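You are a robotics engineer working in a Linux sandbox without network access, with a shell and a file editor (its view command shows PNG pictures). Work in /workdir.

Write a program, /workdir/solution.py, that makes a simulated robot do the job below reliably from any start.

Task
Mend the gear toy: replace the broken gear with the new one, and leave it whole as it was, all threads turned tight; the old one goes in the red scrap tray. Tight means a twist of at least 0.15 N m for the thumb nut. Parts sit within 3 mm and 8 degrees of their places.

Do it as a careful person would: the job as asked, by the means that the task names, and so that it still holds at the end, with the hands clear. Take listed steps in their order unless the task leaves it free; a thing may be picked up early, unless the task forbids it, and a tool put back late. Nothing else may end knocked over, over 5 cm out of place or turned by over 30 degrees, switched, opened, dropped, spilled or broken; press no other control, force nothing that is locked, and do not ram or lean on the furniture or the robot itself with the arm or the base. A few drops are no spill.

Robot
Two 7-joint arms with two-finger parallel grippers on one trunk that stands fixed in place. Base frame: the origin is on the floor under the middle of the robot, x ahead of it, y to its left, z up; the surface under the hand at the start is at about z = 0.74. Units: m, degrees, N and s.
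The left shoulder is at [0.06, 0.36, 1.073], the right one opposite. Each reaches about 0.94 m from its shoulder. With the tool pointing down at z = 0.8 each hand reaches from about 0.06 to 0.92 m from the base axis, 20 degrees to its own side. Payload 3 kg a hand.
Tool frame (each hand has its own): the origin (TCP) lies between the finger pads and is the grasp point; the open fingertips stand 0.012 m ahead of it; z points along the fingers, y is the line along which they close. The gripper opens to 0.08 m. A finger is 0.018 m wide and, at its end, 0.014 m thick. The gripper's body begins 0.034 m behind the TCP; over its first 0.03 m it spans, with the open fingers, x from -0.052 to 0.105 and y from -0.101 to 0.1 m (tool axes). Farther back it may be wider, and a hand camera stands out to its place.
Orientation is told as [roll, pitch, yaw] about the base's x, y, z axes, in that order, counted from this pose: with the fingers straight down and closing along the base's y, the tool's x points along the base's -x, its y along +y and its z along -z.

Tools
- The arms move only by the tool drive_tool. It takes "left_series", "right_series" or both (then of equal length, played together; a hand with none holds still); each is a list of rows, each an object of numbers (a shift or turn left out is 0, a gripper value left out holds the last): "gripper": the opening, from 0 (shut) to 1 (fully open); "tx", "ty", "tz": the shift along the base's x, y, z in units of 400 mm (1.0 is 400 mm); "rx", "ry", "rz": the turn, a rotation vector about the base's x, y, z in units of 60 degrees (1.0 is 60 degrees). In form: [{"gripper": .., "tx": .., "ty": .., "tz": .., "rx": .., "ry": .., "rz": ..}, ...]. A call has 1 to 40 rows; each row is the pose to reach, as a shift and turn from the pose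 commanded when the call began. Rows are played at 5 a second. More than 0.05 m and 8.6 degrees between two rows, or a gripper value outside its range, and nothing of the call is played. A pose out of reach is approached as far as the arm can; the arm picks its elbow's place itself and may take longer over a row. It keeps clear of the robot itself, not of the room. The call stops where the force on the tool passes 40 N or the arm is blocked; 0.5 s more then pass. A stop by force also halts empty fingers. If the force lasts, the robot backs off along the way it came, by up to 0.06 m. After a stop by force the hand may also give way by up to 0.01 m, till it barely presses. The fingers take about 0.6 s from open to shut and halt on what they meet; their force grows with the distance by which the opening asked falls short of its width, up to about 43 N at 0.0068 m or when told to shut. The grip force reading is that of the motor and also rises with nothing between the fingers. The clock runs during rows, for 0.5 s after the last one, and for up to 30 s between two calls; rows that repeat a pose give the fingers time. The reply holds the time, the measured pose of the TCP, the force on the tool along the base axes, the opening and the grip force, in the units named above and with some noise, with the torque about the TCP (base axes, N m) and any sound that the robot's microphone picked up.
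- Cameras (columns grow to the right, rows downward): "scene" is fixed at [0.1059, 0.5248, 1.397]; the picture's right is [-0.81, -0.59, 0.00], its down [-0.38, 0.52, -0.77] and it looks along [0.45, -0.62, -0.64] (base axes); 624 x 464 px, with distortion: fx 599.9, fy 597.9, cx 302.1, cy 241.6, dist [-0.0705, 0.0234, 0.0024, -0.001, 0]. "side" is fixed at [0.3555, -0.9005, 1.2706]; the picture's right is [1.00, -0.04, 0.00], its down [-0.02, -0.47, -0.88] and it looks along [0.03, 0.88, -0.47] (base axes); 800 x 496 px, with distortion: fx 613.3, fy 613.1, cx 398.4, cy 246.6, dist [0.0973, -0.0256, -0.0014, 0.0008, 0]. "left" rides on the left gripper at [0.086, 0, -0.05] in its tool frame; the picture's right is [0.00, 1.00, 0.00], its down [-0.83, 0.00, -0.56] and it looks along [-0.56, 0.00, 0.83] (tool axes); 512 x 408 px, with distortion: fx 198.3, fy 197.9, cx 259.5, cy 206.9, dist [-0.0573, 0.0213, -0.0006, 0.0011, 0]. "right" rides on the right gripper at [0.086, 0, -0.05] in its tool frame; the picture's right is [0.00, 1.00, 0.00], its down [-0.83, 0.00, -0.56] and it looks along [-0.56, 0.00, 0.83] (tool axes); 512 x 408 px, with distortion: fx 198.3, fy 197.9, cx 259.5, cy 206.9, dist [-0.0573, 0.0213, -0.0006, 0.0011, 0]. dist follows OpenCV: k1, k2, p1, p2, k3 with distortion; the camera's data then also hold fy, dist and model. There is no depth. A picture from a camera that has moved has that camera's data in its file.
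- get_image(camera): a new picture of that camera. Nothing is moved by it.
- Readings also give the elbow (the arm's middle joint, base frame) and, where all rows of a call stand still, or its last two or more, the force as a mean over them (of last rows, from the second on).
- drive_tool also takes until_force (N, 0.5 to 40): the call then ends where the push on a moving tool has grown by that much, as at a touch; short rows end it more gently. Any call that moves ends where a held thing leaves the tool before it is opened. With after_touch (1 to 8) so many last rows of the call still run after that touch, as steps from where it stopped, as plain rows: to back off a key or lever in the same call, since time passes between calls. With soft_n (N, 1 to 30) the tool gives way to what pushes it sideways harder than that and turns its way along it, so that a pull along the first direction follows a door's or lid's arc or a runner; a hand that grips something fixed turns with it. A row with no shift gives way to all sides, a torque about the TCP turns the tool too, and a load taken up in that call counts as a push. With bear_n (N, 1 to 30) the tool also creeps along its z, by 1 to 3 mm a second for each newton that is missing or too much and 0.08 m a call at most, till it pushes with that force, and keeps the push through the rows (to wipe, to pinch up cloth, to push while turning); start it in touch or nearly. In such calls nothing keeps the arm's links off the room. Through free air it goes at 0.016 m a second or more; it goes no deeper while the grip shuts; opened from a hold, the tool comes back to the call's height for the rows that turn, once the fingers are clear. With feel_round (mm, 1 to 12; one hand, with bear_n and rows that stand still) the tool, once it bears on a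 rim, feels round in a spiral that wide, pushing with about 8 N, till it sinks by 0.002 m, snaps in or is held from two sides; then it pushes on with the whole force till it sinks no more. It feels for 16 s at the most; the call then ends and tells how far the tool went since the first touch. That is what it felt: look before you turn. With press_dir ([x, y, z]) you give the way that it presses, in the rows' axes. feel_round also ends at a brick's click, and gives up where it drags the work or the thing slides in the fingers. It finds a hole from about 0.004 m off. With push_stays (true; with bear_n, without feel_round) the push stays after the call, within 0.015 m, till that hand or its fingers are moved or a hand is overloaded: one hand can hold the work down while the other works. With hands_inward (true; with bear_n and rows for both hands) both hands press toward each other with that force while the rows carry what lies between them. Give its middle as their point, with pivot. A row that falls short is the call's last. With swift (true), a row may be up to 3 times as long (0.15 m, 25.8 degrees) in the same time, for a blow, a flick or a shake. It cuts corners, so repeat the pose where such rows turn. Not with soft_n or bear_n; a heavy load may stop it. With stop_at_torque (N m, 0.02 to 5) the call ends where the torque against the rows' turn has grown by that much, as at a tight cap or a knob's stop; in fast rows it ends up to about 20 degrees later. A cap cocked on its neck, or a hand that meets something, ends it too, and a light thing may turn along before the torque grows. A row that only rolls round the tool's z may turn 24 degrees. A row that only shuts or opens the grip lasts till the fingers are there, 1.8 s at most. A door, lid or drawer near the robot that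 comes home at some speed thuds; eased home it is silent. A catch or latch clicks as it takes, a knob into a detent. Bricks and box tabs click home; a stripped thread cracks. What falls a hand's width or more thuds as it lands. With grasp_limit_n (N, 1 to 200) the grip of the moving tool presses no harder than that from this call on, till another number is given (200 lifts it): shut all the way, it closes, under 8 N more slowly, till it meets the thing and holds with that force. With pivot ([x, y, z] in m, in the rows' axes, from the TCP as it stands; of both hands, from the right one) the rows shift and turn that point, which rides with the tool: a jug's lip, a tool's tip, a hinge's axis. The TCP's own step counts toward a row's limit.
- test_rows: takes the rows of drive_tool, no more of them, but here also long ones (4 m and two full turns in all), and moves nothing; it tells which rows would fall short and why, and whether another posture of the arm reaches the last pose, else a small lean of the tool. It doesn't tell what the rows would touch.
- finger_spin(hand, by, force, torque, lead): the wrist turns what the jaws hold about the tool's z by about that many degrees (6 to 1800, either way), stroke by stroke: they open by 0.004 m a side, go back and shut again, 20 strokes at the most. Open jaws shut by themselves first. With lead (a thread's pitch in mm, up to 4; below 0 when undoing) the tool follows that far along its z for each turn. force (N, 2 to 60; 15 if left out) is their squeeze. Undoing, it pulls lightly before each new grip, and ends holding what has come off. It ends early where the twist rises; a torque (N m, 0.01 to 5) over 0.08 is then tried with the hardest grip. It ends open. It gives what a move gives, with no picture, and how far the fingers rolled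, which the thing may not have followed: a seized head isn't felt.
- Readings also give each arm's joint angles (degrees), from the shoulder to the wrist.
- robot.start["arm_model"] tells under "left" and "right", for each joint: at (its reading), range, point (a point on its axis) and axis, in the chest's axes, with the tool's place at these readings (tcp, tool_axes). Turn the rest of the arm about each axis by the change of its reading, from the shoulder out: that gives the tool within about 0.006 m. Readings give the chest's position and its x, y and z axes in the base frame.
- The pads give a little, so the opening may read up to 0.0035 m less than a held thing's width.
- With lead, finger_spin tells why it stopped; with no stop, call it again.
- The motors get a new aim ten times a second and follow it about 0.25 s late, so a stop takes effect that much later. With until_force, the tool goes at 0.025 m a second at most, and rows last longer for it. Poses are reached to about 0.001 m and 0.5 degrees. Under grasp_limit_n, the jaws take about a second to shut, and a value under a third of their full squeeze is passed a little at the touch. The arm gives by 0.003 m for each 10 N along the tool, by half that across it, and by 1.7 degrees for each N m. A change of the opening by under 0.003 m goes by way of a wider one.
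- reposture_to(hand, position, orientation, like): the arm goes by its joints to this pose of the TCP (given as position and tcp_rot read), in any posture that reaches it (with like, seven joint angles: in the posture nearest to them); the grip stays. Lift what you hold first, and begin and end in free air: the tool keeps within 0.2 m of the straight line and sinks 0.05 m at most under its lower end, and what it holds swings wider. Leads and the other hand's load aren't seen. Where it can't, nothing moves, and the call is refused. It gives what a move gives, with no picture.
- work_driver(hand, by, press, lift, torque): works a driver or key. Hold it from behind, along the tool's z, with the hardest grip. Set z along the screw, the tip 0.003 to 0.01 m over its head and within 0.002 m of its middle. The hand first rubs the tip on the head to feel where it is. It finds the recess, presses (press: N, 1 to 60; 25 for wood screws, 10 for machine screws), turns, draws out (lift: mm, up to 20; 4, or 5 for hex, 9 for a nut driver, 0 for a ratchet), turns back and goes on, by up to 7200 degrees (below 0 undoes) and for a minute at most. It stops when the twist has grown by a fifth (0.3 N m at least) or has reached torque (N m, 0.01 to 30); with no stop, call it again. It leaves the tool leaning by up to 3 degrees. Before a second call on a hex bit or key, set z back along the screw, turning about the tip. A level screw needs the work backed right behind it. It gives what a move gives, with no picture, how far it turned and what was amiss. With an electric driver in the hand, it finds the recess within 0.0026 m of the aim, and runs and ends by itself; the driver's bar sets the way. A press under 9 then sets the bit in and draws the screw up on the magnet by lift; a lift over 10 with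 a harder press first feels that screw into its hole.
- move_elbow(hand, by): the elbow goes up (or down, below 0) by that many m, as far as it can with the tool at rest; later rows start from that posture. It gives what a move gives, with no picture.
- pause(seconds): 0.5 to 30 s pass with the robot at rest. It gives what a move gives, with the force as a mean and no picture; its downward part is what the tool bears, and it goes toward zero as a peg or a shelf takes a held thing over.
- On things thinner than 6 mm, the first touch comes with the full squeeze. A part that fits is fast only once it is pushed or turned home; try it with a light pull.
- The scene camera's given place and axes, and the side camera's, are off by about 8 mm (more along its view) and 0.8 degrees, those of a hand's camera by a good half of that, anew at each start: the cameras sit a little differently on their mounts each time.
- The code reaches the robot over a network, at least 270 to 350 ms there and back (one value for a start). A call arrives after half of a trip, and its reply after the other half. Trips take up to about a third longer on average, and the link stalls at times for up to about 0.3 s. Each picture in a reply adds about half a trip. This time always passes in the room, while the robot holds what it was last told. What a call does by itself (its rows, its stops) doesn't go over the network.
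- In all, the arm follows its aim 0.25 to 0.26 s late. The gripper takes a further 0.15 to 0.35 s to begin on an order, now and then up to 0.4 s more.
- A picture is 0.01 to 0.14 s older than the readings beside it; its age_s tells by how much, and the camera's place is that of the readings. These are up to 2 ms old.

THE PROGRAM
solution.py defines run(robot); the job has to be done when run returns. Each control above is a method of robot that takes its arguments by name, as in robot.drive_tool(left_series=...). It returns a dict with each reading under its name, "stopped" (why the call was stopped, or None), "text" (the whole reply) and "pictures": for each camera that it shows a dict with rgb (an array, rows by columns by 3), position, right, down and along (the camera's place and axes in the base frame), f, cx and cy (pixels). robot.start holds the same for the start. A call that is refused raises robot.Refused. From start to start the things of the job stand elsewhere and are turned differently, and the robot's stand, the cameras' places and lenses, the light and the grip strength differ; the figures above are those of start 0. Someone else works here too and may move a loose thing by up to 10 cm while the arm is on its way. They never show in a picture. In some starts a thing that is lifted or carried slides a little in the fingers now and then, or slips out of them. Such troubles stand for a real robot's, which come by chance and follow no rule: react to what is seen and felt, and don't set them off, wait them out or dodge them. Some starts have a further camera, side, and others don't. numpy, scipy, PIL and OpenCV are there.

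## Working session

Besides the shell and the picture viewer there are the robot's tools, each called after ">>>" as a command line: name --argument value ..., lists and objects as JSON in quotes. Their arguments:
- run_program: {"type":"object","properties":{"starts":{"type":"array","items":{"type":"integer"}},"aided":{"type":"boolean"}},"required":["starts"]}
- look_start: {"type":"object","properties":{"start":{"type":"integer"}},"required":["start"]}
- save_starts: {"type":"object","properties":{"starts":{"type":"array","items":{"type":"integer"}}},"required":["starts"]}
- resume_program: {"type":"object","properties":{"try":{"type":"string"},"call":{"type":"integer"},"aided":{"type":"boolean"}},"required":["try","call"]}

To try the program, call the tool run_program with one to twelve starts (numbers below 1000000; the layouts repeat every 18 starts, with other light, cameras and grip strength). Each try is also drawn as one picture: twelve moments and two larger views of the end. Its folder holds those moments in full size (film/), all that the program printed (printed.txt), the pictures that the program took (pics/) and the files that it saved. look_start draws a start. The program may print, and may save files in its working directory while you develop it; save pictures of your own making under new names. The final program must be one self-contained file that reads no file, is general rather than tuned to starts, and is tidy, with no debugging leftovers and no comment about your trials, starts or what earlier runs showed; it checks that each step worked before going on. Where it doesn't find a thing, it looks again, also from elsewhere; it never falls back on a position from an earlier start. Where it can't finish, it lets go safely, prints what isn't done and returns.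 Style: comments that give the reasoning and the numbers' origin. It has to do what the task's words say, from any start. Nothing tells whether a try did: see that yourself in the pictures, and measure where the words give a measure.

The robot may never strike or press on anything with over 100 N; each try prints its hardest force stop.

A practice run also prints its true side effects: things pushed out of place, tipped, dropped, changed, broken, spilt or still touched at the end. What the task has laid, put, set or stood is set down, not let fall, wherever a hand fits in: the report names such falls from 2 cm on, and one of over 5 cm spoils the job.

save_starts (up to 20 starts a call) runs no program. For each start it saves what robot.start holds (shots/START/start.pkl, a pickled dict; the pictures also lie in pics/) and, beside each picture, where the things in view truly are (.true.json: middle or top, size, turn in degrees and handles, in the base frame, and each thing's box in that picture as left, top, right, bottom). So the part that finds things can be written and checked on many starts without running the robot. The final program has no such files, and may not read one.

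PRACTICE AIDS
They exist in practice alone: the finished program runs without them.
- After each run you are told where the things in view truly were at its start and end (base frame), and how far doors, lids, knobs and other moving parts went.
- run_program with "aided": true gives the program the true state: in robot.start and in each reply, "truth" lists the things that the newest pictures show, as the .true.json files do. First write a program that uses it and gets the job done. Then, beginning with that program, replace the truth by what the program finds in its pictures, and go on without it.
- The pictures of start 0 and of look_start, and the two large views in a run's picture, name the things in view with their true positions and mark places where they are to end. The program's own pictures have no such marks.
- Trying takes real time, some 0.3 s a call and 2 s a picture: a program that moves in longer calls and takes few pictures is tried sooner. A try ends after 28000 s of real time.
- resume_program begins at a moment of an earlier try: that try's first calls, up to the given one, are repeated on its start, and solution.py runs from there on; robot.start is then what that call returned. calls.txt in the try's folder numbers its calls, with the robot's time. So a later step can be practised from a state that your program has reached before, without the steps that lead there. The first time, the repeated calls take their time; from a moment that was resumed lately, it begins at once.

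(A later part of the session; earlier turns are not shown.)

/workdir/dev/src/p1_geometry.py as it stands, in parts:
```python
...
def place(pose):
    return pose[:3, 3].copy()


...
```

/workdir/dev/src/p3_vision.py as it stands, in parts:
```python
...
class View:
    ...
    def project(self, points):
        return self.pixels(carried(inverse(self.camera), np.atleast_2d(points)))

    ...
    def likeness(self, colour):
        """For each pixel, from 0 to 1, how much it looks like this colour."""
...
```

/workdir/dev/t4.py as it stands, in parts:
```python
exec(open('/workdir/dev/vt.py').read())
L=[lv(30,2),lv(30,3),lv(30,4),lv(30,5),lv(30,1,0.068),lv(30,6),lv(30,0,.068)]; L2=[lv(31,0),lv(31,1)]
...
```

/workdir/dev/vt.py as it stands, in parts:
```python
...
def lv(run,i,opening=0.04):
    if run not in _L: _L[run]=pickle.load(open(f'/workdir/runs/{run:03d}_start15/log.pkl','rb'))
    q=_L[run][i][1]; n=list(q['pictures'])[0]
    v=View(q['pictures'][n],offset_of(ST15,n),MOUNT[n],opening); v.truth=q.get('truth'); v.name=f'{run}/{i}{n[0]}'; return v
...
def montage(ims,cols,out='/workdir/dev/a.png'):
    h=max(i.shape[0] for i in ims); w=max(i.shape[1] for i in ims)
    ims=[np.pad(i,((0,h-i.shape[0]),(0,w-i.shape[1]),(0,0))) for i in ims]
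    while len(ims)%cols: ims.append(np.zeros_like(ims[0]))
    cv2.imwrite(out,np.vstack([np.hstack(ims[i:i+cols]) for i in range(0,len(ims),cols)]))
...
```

View /workdir/dev/b.png

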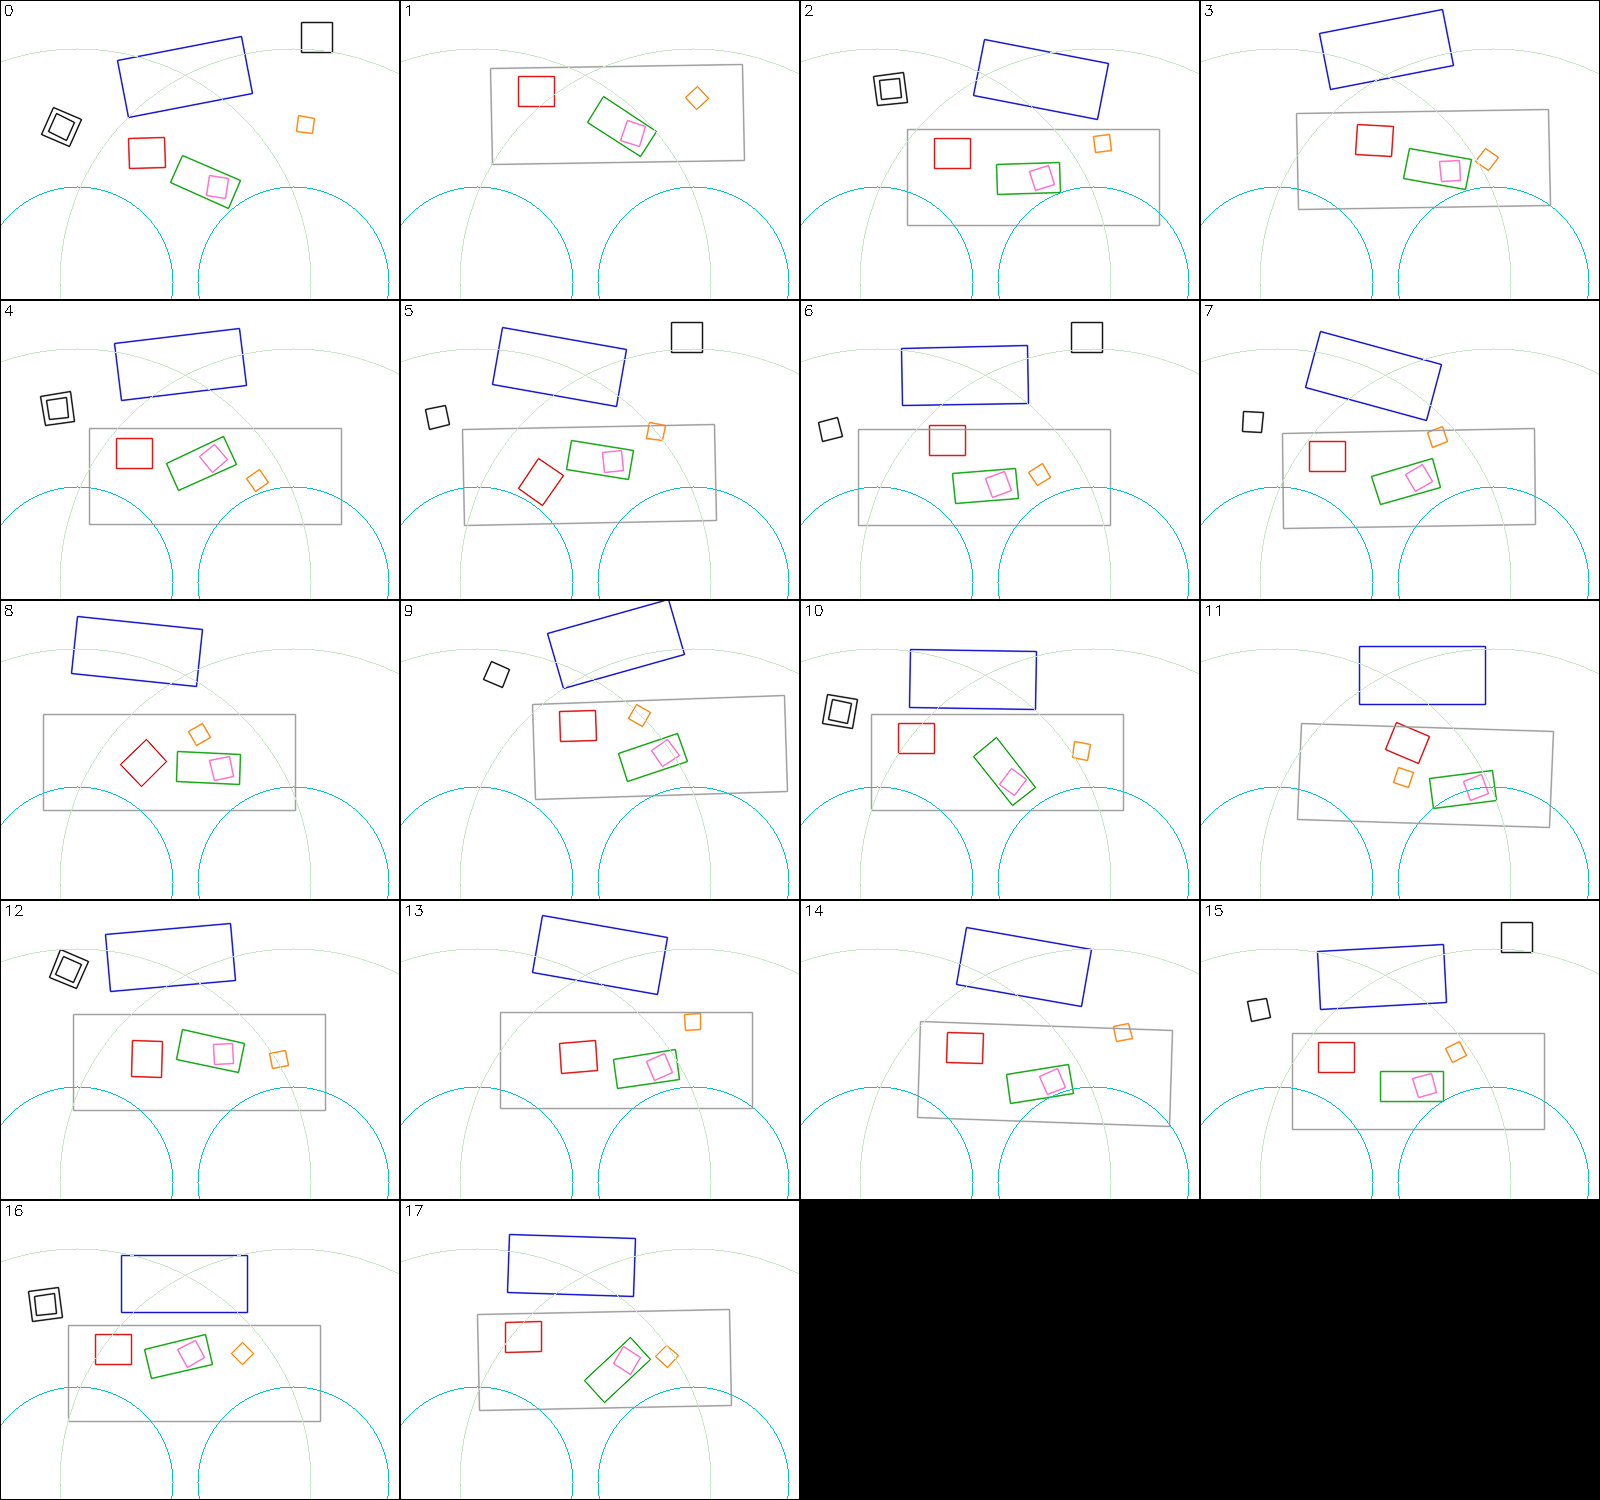

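```bash
cd /workdir; cat > dev/t5.py <<'E'
exec(open('/workdir/dev/vt.py').read())
def raw(v,k=1.0,g=1.0):
    im=np.clip(v.rgb[...,::-1]*g,0,255).astype(np.uint8).copy(); im=cv2.resize(im,None,fx=k,fy=k,interpolation=cv2.INTER_CUBIC); cv2.putText(im,v.name,(4,14),0,.5,(0,255,255),1); return im
montage([raw(lv(*a)) for a in [(11,0),(11,2),(11,3),(11,6),(28,1),(28,2),(29,0),(30,1),(33,0)]],3)
E
python3 dev/t5.py
```

```text
(no output)
```

View /workdir/dev/a.png

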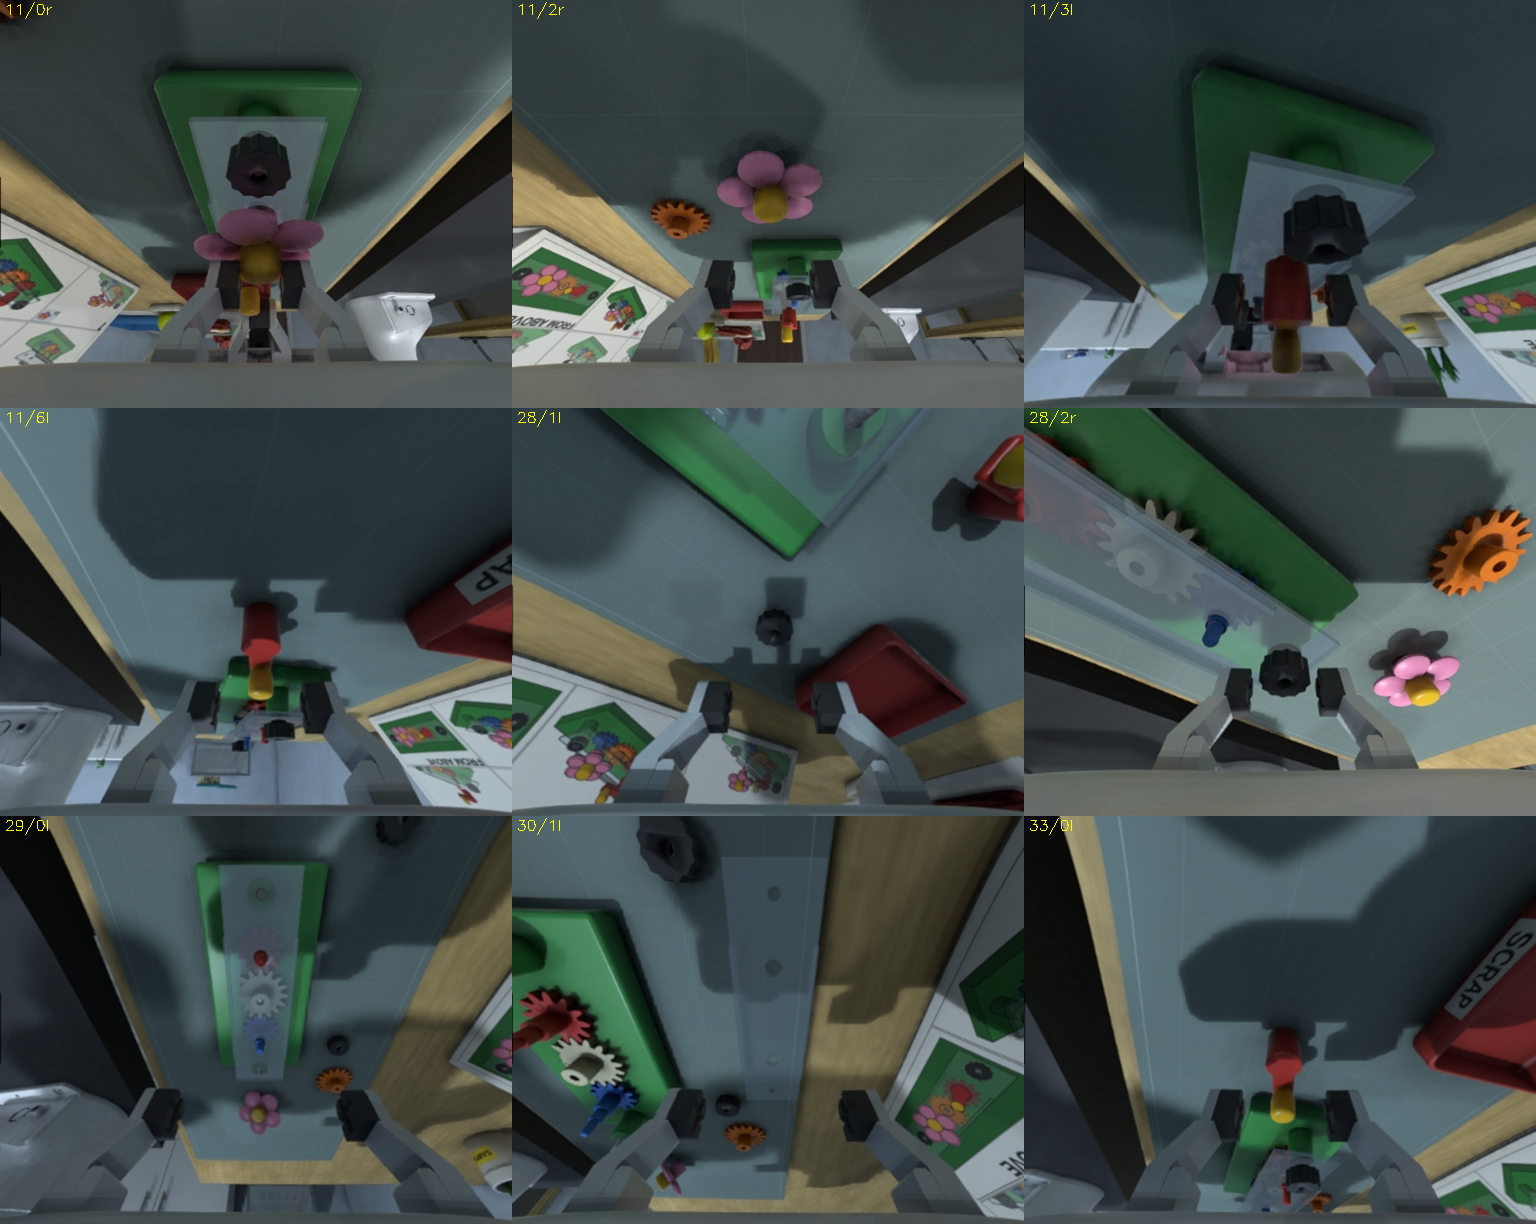

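```bash
cd /workdir; python3 - <<'E'
import pickle,numpy as np
L=pickle.load(open('dev/layouts.pkl','rb'))
print([ [t['foot_top_z'] for t in L[s] if t['name']=='gear toy base'][0] for s in sorted(L)])
for s in range(18):
    st=pickle.load(open(f'shots/{s}/start.pkl','rb')); print(s,st['chest position'],np.round(st['pictures']['side']['position'],2),np.round(st['pictures']['scene']['position'],2),st['left_tcp_rot'],round(st['pictures']['left']['f']),st['pictures']['left']['rgb'].shape)
E
ls runs/011_start15 runs/033_start15; cat runs/011_start15/printed.txt | cut -c1-220; cat runs/011_start15/solution.py 2>/dev/null | tail -50
```

```text
[[0.749, 0.805], [0.749, 0.805], [0.749, 0.805], [0.749, 0.805], [0.749, 0.805], [0.749, 0.805], [0.749, 0.805], [0.749, 0.805], [0.749, 0.805], [0.749, 0.805], [0.749, 0.805], [0.749, 0.805], [0.749, 0.805], [0.749, 0.805], [0.749, 0.805], [0.749, 0.805], [0.749, 0.805], [0.749, 0.805]]
0 [0.0, -0.0, 1.0731] [ 0.36 -0.9   1.27] [0.11 0.52 1.4 ] [0.0, 0.0, 0.0] 198 (408, 512, 3)
1 [0.0, 0.0002, 1.0729] [0.09 0.53 1.18] [ 0.7  -0.59  1.57] [0.0, 0.0, 0.0] 198 (408, 512, 3)
2 [-0.0, 0.0, 1.0729] [ 0.14 -0.82  1.23] [ 0.84 -0.4   1.55] [0.0, 0.0, 0.0] 198 (408, 512, 3)
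3 [-0.0, -0.0, 1.0732] [-0.01 -0.83  1.12] [-0.08  0.27  1.39] [0.0, 0.0, 0.0] 198 (408, 512, 3)
4 [-0.0, 0.0, 1.073] [-0.16 -1.32  1.41] [ 0.2  -0.54  1.43] [0.0, 0.0, 0.0] 198 (408, 512, 3)
5 [0.0001, -0.0001, 1.0732] [ 0.02 -0.79  1.2 ] [0.37 0.6  1.51] [0.0, 0.0, 0.0] 198 (408, 512, 3)
6 [-0.0, 0.0002, 1.0732] [ 0.17 -0.78  1.17] [ 0.91 -0.2   1.55] [0.0, 0.0, 0.0] 198 (408, 512, 3)
7 [0.0002, 0.0002, 1.0732] [0.79 0.67 1.18] [0.33 0.46 1.59] [0.0, 0.0, 0.0] 198 (408, 512, 3)
8 [0.0001, -0.0001, 1.073] [-0.23  1.41  1.4 ] [0.04 0.61 1.41] [0.0, 0.0, 0.0] 198 (408, 512, 3)
9 [0.0001, -0.0001, 1.073] [ 0.21 -0.85  1.2 ] [-0.25  0.36  1.53] [0.0, 0.0, 0.0] 198 (408, 512, 3)
10 [-0.0001, -0.0001, 1.0729] [ 0.09 -0.76  1.21] [0.14 0.66 1.32] [0.0, 0.0, 0.0] 198 (408, 512, 3)
11 [0.0, 0.0001, 1.0729] [-0.1  -0.95  1.06] [-0.22  0.31  1.81] [0.0, 0.0, 0.0] 198 (408, 512, 3)
12 [-0.0001, 0.0, 1.0731] [0.14 0.63 1.19] [ 0.88 -0.56  1.46] [0.0, 0.0, 0.0] 198 (408, 512, 3)
13 [-0.0001, -0.0002, 1.0731] [-0.2  -1.12  1.2 ] [ 0.76 -0.62  1.58] [0.1, 0.0, 0.1] 198 (408, 512, 3)
14 [-0.0, -0.0001, 1.0729] [0.44 0.59 1.23] [ 0.   -0.74  1.38] [0.0, 0.0, 0.0] 198 (408, 512, 3)
15 [-0.0002, -0.0001, 1.0729] [ 0.1  -0.84  1.06] [-0.05 -0.88  1.66] [0.0, 0.0, 0.0] 198 (408, 512, 3)
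16 [-0.0001, -0.0, 1.0726] [-0.16 -1.24  1.5 ] [ 0.25 -0.53  1.42] [0.0, 0.0, 0.0] 198 (408, 512, 3)
17 [0.0002, 0.0001, 1.0729] [ 0.21 -0.76  1.24] [0.93 0.15 1.55] [0.0, 0.0, 0.0] 198 (408, 512, 3)
runs/011_start15:
calls.txt
film.png
log.pkl
printed.txt
solution.py

runs/033_start15:
calls.txt
film.png
log.pkl
printed.txt
solution.py
touch l 10.3 [0.3794, -0.0483, 0.8382] [0.2, -32.0, -89.9] F [0.3, 0.5, 0.9] T [-0.01, 0.04, -0.01] w 0.0 stopped in row 5 (left hand): the force on the tool changed 
bear l 12.1 [0.3792, -0.0482, 0.838] [0.4, -32.2, -89.9] F [-2.18, 1.99, 17.77] T [0.03, 0.06, -0.03] w 0.0 
grip r 22.6 [0.3801, -0.1317, 0.8393] [0.1, -17.8, 90.3] F [-0.24, -0.18, 0.24] T [-0.05, 0.01, 0.01] w 0.0195 
      gear toy base [0.381, -0.09, 0.777] -90.0 0 [0.749, 0.805]
      flower wheel [0.381, -0.134, 0.816] -75.0 1 [0.796, 0.836]
[(0.8393, 0.0), (0.8408, -0.54), (0.8409, -0.13), (0.8418, -0.18), (0.8418, 0.02), (0.8418, 0.12), (0.8432, 0.0), (0.8432, -0.17), (0.8441, -0.46)]
      flower wheel [0.381, -0.135, 0.821] -75.0 1 [0.801, 0.841]
down r 49.7 [0.4109, -0.291, 0.7912] [0.2, -18.1, 90.2] F [-0.8, 0.5, -0.9] T [-0.03, -0.01, 0.0] w 0.0195 stopped in row 6 (right hand): the force on the tool changed
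touch r 63.3 [0.3808, -0.1319, 0.8091] [0.2, -32.3, 90.1] F [0.1, 0.2, 1.4] T [-0.03, -0.02, 0.0] w 0.0178 stopped in row 5 (right hand): the force on the tool changed
bear r 65.4 [0.381, -0.1315, 0.809] [0.1, -32.1, 90.2] F [-4.07, -0.84, 17.89] T [0.0, -0.03, 0.0] w 0.0176 
at l 74.0 [0.3798, -0.0477, 0.8153] [0.2, -18.2, -74.4] F [-0.1, -0.1, 0.5] T [0.0, -0.01, -0.01] w 0.0398 
grip l 75.9 [0.3798, -0.0475, 0.8155] [0.3, -18.2, -74.4] F [0.14, -0.03, 0.16] T [-0.02, -0.03, -0.01] w 0.0213 
[(0.8167, 0.04), (0.8167, -0.14), (0.817, -2.35), (0.817, -3.1), (0.8193, -0.31), (0.8192, -0.02), (0.8201, 0.05), (0.8201, -0.35), (0.8215, -0.12)]
      crank [0.382, -0.058, 0.825] -74.0 1 [0.802, 0.847]
down l 100.9 [0.339, 0.0799, 0.7677] [0.2, -18.2, -74.4] F [-0.2, 1.1, 1.9] T [0.02, 0.05, -0.01] w 0.0211 stopped in row 7 (left hand): the force on the tool changed 
at l 112.0 [0.3799, -0.0055, 0.8095] [0.3, 0.1, 0.1] F [0.0, -0.3, 0.1] T [0.02, 0.03, 0.03] w 0.0405 
      gear toy base [0.382, -0.09, 0.777] -90.0 0 [0.749, 0.805]
      crank [0.343, 0.07, 0.771] -74.0 0 [0.749, 0.793]
      flower wheel [0.412, -0.293, 0.768] -75.0 0 [0.749, 0.787]
            t=R@(s.pt[i]-Q@s.pt[i])+t;R=R@Q
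        return R@s.tcp+t+s.o,R@s.T,np.array(pts),np.array(axs)
    def ik(s,p,R,q3=0):
        best=None
        for q7 in (-150,-45,60):
            q=s.at.copy();q[2]=q3;q[6]=q7
            for it in range(40):
                P,Q,pts,axs=s.fk(q)
                e=np.r_[p-P,0.2*Rot.from_matrix(R@Q.T).as_rotvec()]
                if np.linalg.norm(e)<1e-4:break
                J=np.vstack([np.cross(axs,P-pts).T,0.2*axs.T]);J[:,2]=0
                d=J.T@np.linalg.solve(J@J.T+1e-5*np.eye(6),e)
                q+=np.degrees(d*min(1,0.4/np.abs(d).max()))
            m=np.min(np.minimum(q-s.rng[:,0],s.rng[:,1]-q))
            if np.linalg.norm(e)<1e-3 and (best is None or m>best[0]): best=(m,q)
        return best
def eul(R): return [float(v) for v in Rot.from_matrix(R@R0.T).as_euler('xyz',degrees=True)]
def rep(h,p,R,start):
    q=Kin(start,h.n).ik(np.array(p),R)
    h.last=h.r.reposture_to(hand=h.n,position=[float(v) for v in p],orientation=eul(R),like=[float(v) for v in q[1]])
ST=None
def model(robot):
    if 'arm_model' in robot.start: return robot.start
    return pickle.load(open('/workdir/shots/15/start.pkl','rb'))
def pull(x,h,name):
    o=[]
    for i in range(9):
        rel(h,[0,0,0.0006],hold=2); o.append((float(h.p[2]),h.last[h.n+'_mean force'][2]))
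    print(o); tr(x.snap('p',h.n),[name])
def run(robot):
    x=X(robot,(0.3804,-0.0892),-89.7); a,b,P,yaw=x.a,x.b,x.P,x.yaw; S=model(robot)
    rep(b,P(-0.042,0,0.9),tool(yaw,32),S)
    x.hold(b,P(-0.042,0,0.838),tool(yaw,32),0)
    R=tool(yaw+180,18)
    rep(a,P(0.1,0,0.9),R,S); a.go(P(0.042,0,0.86),R,step=0.02,grip=0.04); fine(a,P(0.042,0,0.8385),R,n=2)
    grip(a,0); a.show('grip'); tr(x.snap('g'),['flower wheel','gear toy base']); pull(x,a,'flower wheel')
    rel(a,[0,0,0.04],step=0.005)
    rel(b,[0,0,0.08]); b.go(P(-0.2,0,0.95),tool(yaw))
    x.park(a,P(0.2,0.03,0.79),0.04)
    rep(a,P(0.042,0,0.88),tool(yaw+180,32),S)
    x.hold(a,P(0.042,0,0.809),tool(yaw+180,32),0.018)
    R=tool(yaw+15,18)
    rep(b,P(-0.1,0,0.9),R,S)
    b.go(P(-0.042,0,0.87),R,grip=0.04);  fine(b,P(-0.042,0,0.816),R,n=3); b.show('at'); x.snap('crank','left')
    grip(b,0); b.show('grip'); pull(x,b,'crank')
    rel(b,[0,0,0.04]); x.snap('up','left')
    rel(a,[0,0,0.08]); a.go(P(0.25,0,0.95),tool(yaw+90))
    x.park(b,P(-0.17,-0.04,0.768),0.04)
    R=tool(yaw+90)
    b.go(P(-0.084,0,0.86),R);  fine(b,P(-0.084,0,0.809),R,n=3); b.show('at'); tr(x.snap('nut','left'),['crank','flower wheel','gear toy base'])
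```

```bash
cd /workdir; for r in 028 032 033; do echo == $r; cat runs/${r}_start15/printed.txt | cut -c1-200 | head -60; done; tail -60 solution.py
```

```text
== 028
down 192.4 [0.4764, 0.042, 0.7709] [-0.5, -0.3, 0.0] 0.0253 stopped in row 5 (le
[29.7, 0.1, 0.4, 160.8, 0.2, 19.3, 49.8]
[129.8, 72.9, -85.8, 153.6, 86.1, 72.8, 118.5]
fine 211.1 [0.3834, -0.1729, 0.8157] [0.9, 0.3, 0.4] 0.0327 
loosen 216.0 [0.3831, -0.1727, 0.8157] [-3.4, -1.1, 11.8] 0.0245 
([([0.476, 0.042, 0.756], -50.0, 0), ([0.383, -0.173, 0.801], -26.0, 0)], [([0.382, -0.089, 0.777], -89.0)])
[128.1, 73.9, -81.3, 152.9, 90.2, 71.8, 118.3]
last 282.5 [0.3824, -0.1731, 0.8223] [-0.2, 1.0, 0.5] 0.0251 
[128.2, 74.1, -81.5, 153.0, 90.3, 72.1, -132.6]
pull 284.1 [0.3824, -0.173, 0.8247] [-0.14, -0.04, -0.01] 0.0251 
([([0.476, 0.042, 0.756], -50.0, 0), ([0.382, -0.173, 0.811], 61.0, 0)], [([0.381, -0.089, 0.777], -89.0)])
down 290.5 [0.4804, -0.1641, 0.7702] [-0.4, 0.3, -0.3] 0.0251 stopped in row 5 (ri
SHORT [0.002 0.023 0.004] [34.3, 12.9, 18.3, 130.0, -6.6, 38.0, -25.5]
left hand out of reach, approached as far as the arm can: row 12 (row 12: the arm would meet the other arm; short by 0.022 m and 7.0 degrees)
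left joints allow a turn about the tool's z of: [220.0, 0.0]
== 032
cover 430.7 [0.5274, -0.0611, 0.7623] -89.5 [0.03, -0.07, -0.06] 0.054  []
over 437.3 [0.3808, -0.0893, 0.8219] -89.3 [0.3, 0.9, -0.6] 0.054  []
    [('gear co', [0.381, -0.088, 0.814], -89.0, 0)]
down 440.2 [0.3804, -0.0896, 0.8104] -89.4 [0.2, 0.8, 0.9] 0.054 stopped in row 8 (le []
    [('gear to', [0.381, -0.089, 0.777], -89.0, 0), ('gear co', [0.38, -0.089, 0.802], -89.0, 0)]
feel 447.4 [0.3813, -0.0867, 0.8031] -89.1 [0.99, -0.47, 6.32] 0.054 stopped in row 5 (le []
left joints allow a turn about the tool's z of: [210.0, -190.0]
the left tool went since the first touch: [0.0011, 0.0031, -0.0063]
stopped in row 5 (left hand): it sank and bears again, or is held from two sides; the commanded pose is now the measured one
    [('gear to', [0.38, -0.087, 0.777], -89.0, 0), ('gear co', [0.381, -0.086, 0.796], -89.0, 0)]
== 033
crank 125.9 [0.3402, 0.0809, 0.7702] -74.1 [-0.05, 0.1, 0.03] 0.0213  []
    [('crank', [0.344, 0.07, 0.841], -75.0, 0)]
    [('crank g', [0.382, -0.048, 0.788], -72.0, 0), ('crank', [0.383, -0.059, 0.832], -75.0, 1)]
down 134.8 [0.3799, -0.0477, 0.8287] -74.1 [-0.2, 0.0, 1.2] 0.0215 stopped in row 3 (le []
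    [('crank', [0.383, -0.059, 0.83], -75.0, 1)]
down 136.8 [0.38, -0.0479, 0.8286] -74.1 [0.5, 0.7, 0.7] 0.0215 stopped in row 4 (le []
    [('crank', [0.383, -0.059, 0.83], -75.0, 1)]
down 140.1 [0.3801, -0.0468, 0.8178] -74.1 [1.7, -0.2, 1.2] 0.0214 stopped in row 9 (le []
    [('crank', [0.383, -0.058, 0.819], -75.0, 0)]
pull 142.0 [0.3796, -0.0465, 0.8191] -74.1 [0.83, -0.22, -0.69] 0.0214  []
    [('gear to', [0.381, -0.089, 0.777], -89.0, 0), ('crank', [0.383, -0.058, 0.819], -75.0, 0)]
flower 157.7 [0.4123, -0.2912, 0.79] 44.8 [-0.03, -0.06, 0.06] 0.0201  []
    [('flower ', [0.412, -0.293, 0.839], -75.0, 2)]
    [('flower ', [0.382, -0.132, 0.788], -74.0, 0), ('flower ', [0.381, -0.134, 0.832], -75.0, 3)]
down 168.2 [0.3829, -0.1318, 0.8374] 44.9 [-0.5, 0.3, 0.7] 0.02 stopped in row 9 (ri []
    [('flower ', [0.383, -0.134, 0.816], -75.0, 2)]
down 170.1 [0.3827, -0.1317, 0.8373] 44.9 [-0.8, 0.3, 0.6] 0.02 stopped in row 3 (ri []
    [('flower ', [0.382, -0.134, 0.816], -75.0, 1)]
down 172.1 [0.3825, -0.1316, 0.8371] 44.9 [0.0, 0.7, 0.9] 0.02 stopped in row 4 (ri []
    [('flower ', [0.382, -0.134, 0.816], -74.0, 1)]
    [('gear to', [0.381, -0.089, 0.777], -89.0, 0), ('flower ', [0.382, -0.134, 0.816], -74.0, 0)]
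    def ik(s,p,R,q3=0):
        best=None
        for q7 in (-150,-45,60):
            q=s.at.copy();q[2]=q3;q[6]=q7
            for it in range(40):
                P,Q,pts,axs=s.fk(q)
                e=np.r_[p-P,0.2*Rot.from_matrix(R@Q.T).as_rotvec()]
                if np.linalg.norm(e)<1e-4:break
                J=np.vstack([np.cross(axs,P-pts).T,0.2*axs.T]);J[:,2]=0
                d=J.T@np.linalg.solve(J@J.T+1e-5*np.eye(6),e)
                q+=np.degrees(d*min(1,0.4/np.abs(d).max()))
            m=np.min(np.minimum(q-s.rng[:,0],s.rng[:,1]-q))
            if np.linalg.norm(e)<1e-3 and (best is None or m>best[0]): best=(m,q)
        return best
def eul(R): return [float(v) for v in Rot.from_matrix(R@R0.T).as_euler('xyz',degrees=True)]
def rep(h,p,R,start):
    q=Kin(start,h.n).ik(np.array(p),R)
    h.last=h.r.reposture_to(hand=h.n,position=[float(v) for v in p],orientation=eul(R),like=[float(v) for v in q[1]])
ST=None
def model(robot):
    if 'arm_model' in robot.start: return robot.start
    return pickle.load(open('/workdir/shots/15/start.pkl','rb'))
def turn(h,deg,dz=0,**kw):
    n=int(np.ceil(abs(deg)/22))
    h.last=h.r.drive_tool(**{h.n+'_series':[dict(rz=deg*i/n/60,tz=dz*i/n/.4) for i in range(1,n+1)]},**kw)
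def J(h): return h.last[h.n+'_joint angles']
def drive(h,rows,**kw):
    h.last=h.r.drive_tool(**{h.n+'_series':rows},**kw); return h.last
def nutpos(x,h,which):
    r=x.snap('n',h.n); t=truth(r,'thumb nut'); b=truth(r,'gear toy base')
    return [(q['centre'],q['yaw'],q['tilt']) for q in t],[(q['centre'],q['yaw']) for q in b]
def stroke(h,deg,pitch=0.001,n=12,op=0.033,N=12,back=True):
    dz=pitch*deg/360
    rows=[dict(gripper=0)]+[dict(rz=deg*i/n/60,tz=dz*i/n/.4) for i in range(1,n+1)]
    if back:
        rows+=[dict(rows[-1]),dict(rows[-1],gripper=op/0.08)]+[dict(rz=deg*(n-i)/n/60,tz=dz/.4) for i in range(1,n+1)]
    return drive(h,rows,grasp_limit_n=N)
def run(robot):
    x=X(robot,(0.3814,-0.0897),-89.5); a,b,P,yaw=x.a,x.b,x.P,x.yaw; S=model(robot)
    def st(h,tag):
        l=h.last; n=h.n; print(tag,l['clock'],l[n+'_position'],l[n+'_tcp_rot'][2],l.get(n+'_mean force',l[n+'_force']),l[n+'_grip_width'],(l['stopped'] or '')[:20],[q for q in l['text'].split('\n') if 'click' in q or 'sound' in q])
    def T(h,tag,*n): 
        r=x.snap(tag,h.n); print('   ',[(t['name'][:7],t['centre'],t['yaw'],t['tilt']) for t in r['truth'] if t['name'] in n])
    b.last=robot.pause(seconds=0.5); rel(b,[0,0,0.06])
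    k=np.array([0.343,0.07,0])-0.011*np.array([np.cos(np.radians(-74)),np.sin(np.radians(-74)),0])
    b.go(k+[0,0,0.86],tool(-74),grip=0.04); b.go(k+[0,0,0.81]); x.snap('crank','left'); fine(b,k+[0,0,0.769],tool(-74),n=2); x.snap('crank','left')
    drive(b,[dict(gripper=0),{},{}],grasp_limit_n=20); st(b,'crank'); rel(b,[0,0,0.07]); T(b,'held','crank')
    b.go(P(-0.042,0,0.84)); fine(b,P(-0.042,0,0.831),tool(-74),n=3); T(b,'held','crank','crank gear')
    for f in (3,8,15):
        rel(b,[0,0,-0.018],step=0.002,until_force=f); st(b,'down'); T(b,'on','crank')
    rel(b,[0,0,0.002],hold=2); st(b,'pull')
    grip(b,0.04); rel(b,[0,0,0.05]); T(b,'on','crank','gear toy base')
    b.go([0.42,0.2,0.95]); a.last=b.last
    f=np.array([0.412,-0.2915,0]); 
    a.go(f+[0,0,0.86],tool(45),grip=0.04); x.snap('flower','right'); a.go(f+[0,0,0.82]); x.snap('flower','right'); fine(a,f+[0,0,0.790],tool(45),n=2); x.snap('flower','right')
    drive(a,[dict(gripper=0),{},{}],grasp_limit_n=20); st(a,'flower'); rel(a,[0,0,0.07]); T(a,'held','flower wheel')
    a.go(P(0.042,0,0.86)); fine(a,P(0.042,0,0.853),tool(45),n=3); T(a,'held','flower wheel','flower gear')
    for f in (3,8,15):
        rel(a,[0,0,-0.018],step=0.002,until_force=f); st(a,'down'); T(a,'on','flower wheel')
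    grip(a,0.04); rel(a,[0,0,0.05]); T(a,'on','flower wheel','gear toy base')
```

```bash
cd /workdir; cat > dev/t5.py <<'E'
exec(open('/workdir/dev/vt.py').read())
def crop(v,p,r=0.045,size=380,g=1.4):
    c=v.project(np.array(p))[0]; d=np.linalg.norm(place(v.camera)-p); h=int(r/d*198)+4
    im=np.clip(v.rgb[...,::-1]*g,0,255).astype(np.uint8)
    im=cv2.getRectSubPix(im,(2*h,2*h),(float(c[0]),float(c[1]))); im=cv2.resize(im,(size,size),interpolation=cv2.INTER_CUBIC); cv2.putText(im,v.name,(4,14),0,.5,(0,255,255),1); return im
C=np.array([0.341,0.075,0.771]);F=np.array([.412,-.2915,.768])
montage([crop(lv(33,0),C),crop(lv(33,1),C),crop(lv(28,1),C),crop(lv(33,3),np.array([.382,-.05,.83])),
 crop(lv(33,8),F),crop(lv(33,9),F),crop(lv(28,2),F),crop(lv(33,12),np.array([.382,-.132,.83])),
 crop(lv(28,1),np.array([.476,.042,.756]),.025,g=2),crop(lv(28,2),np.array([.383,-.173,.801]),.025,g=2),crop(lv(28,6),np.array([.481,-.165,.756]),.025,g=2),crop(lv(30,1),np.array([.476,.042,.756]),.025,g=2)],4)
E
python3 dev/t5.py
```

```text
(no output)
```

View /workdir/dev/a.png

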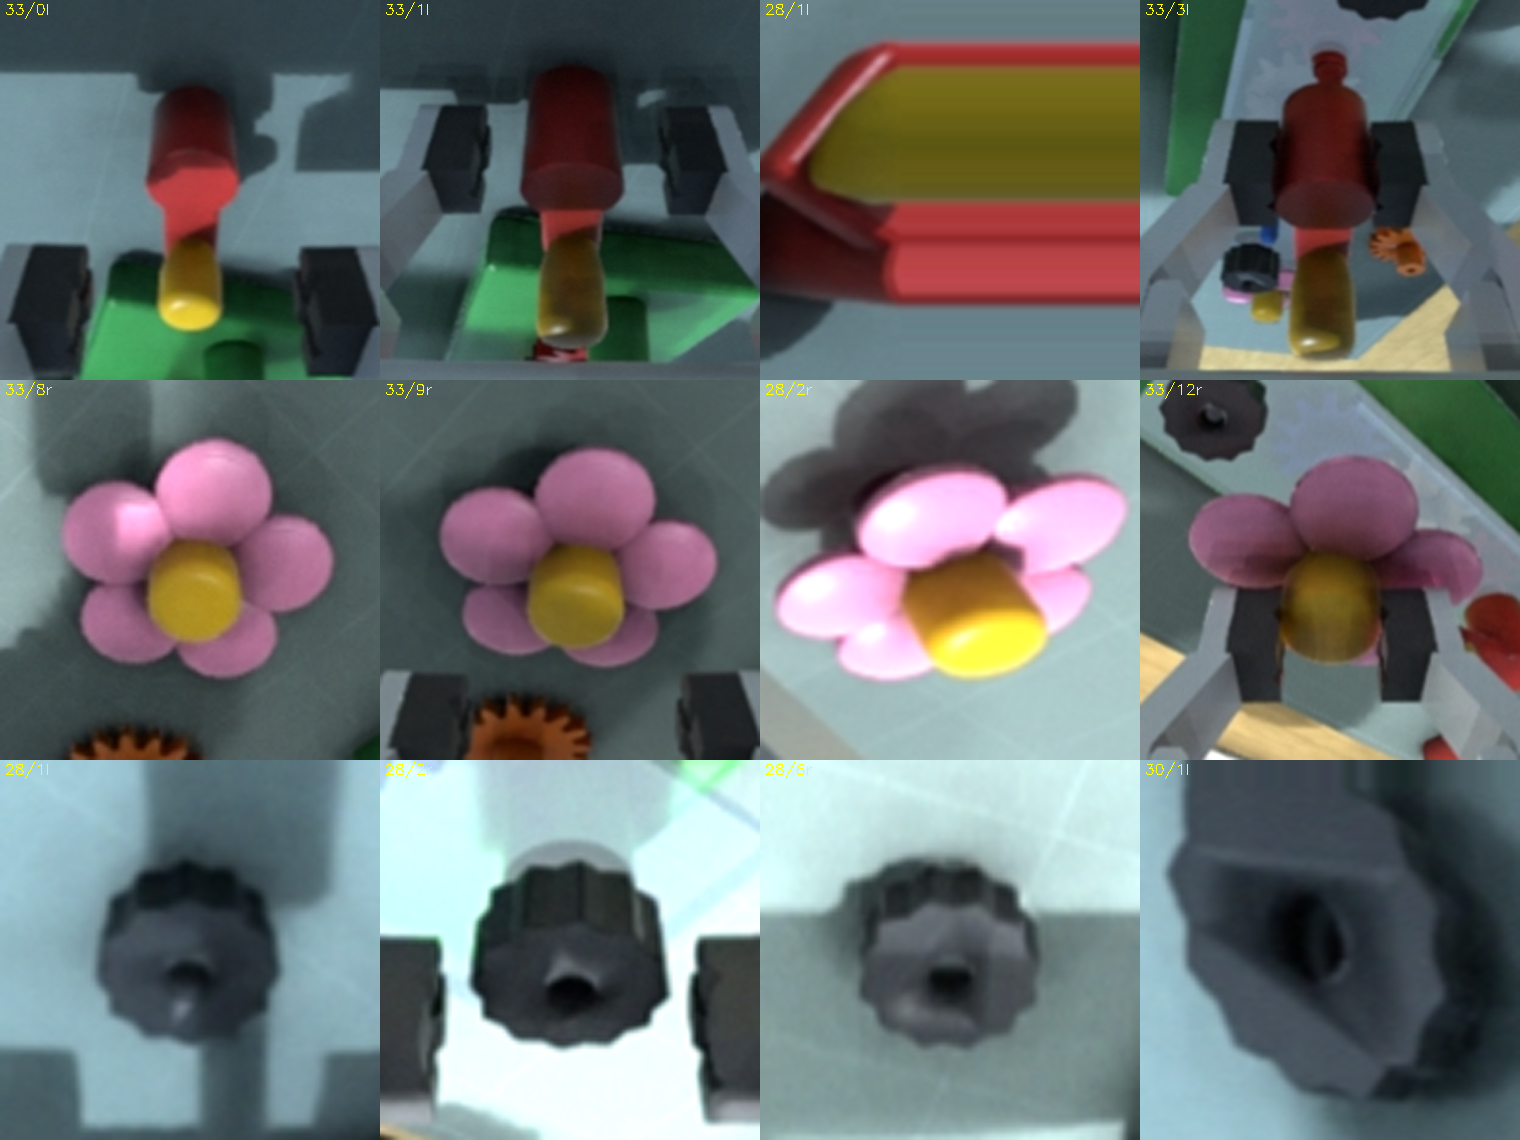

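```bash
cd /workdir; cat > dev/t5.py <<'E'
exec(open('/workdir/dev/vt.py').read())
def maps(v):
    L=np.log(cv2.GaussianBlur(v.rgb,(0,0),1.0)+4); r=L[...,0]-L[...,1]; b=L[...,2]-L[...,1]
    m=v.likeness('mat')[:350]>0.5; r0,b0=np.median(r[:350][m]),np.median(b[:350][m]); print(v.name,r0,b0)
    g=lambda a:cv2.cvtColor(np.clip(128+a*500,0,255).astype(np.uint8),cv2.COLOR_GRAY2BGR)
    return [np.clip(v.rgb[...,::-1]*1.3,0,255).astype(np.uint8)[:350],g(r-r0)[:350],g(b-b0)[:350]]
montage(sum([maps(lv(*a)) for a in [(28,1),(30,1),(28,6),(32,0)]],[]),3)
E
python3 dev/t5.py
```

```text
28/1l -0.2241869 0.056803226
30/1l -0.21988249 0.059682846
28/6r -0.15174294 -0.004573345
32/0l -0.21642506 0.06770086
```

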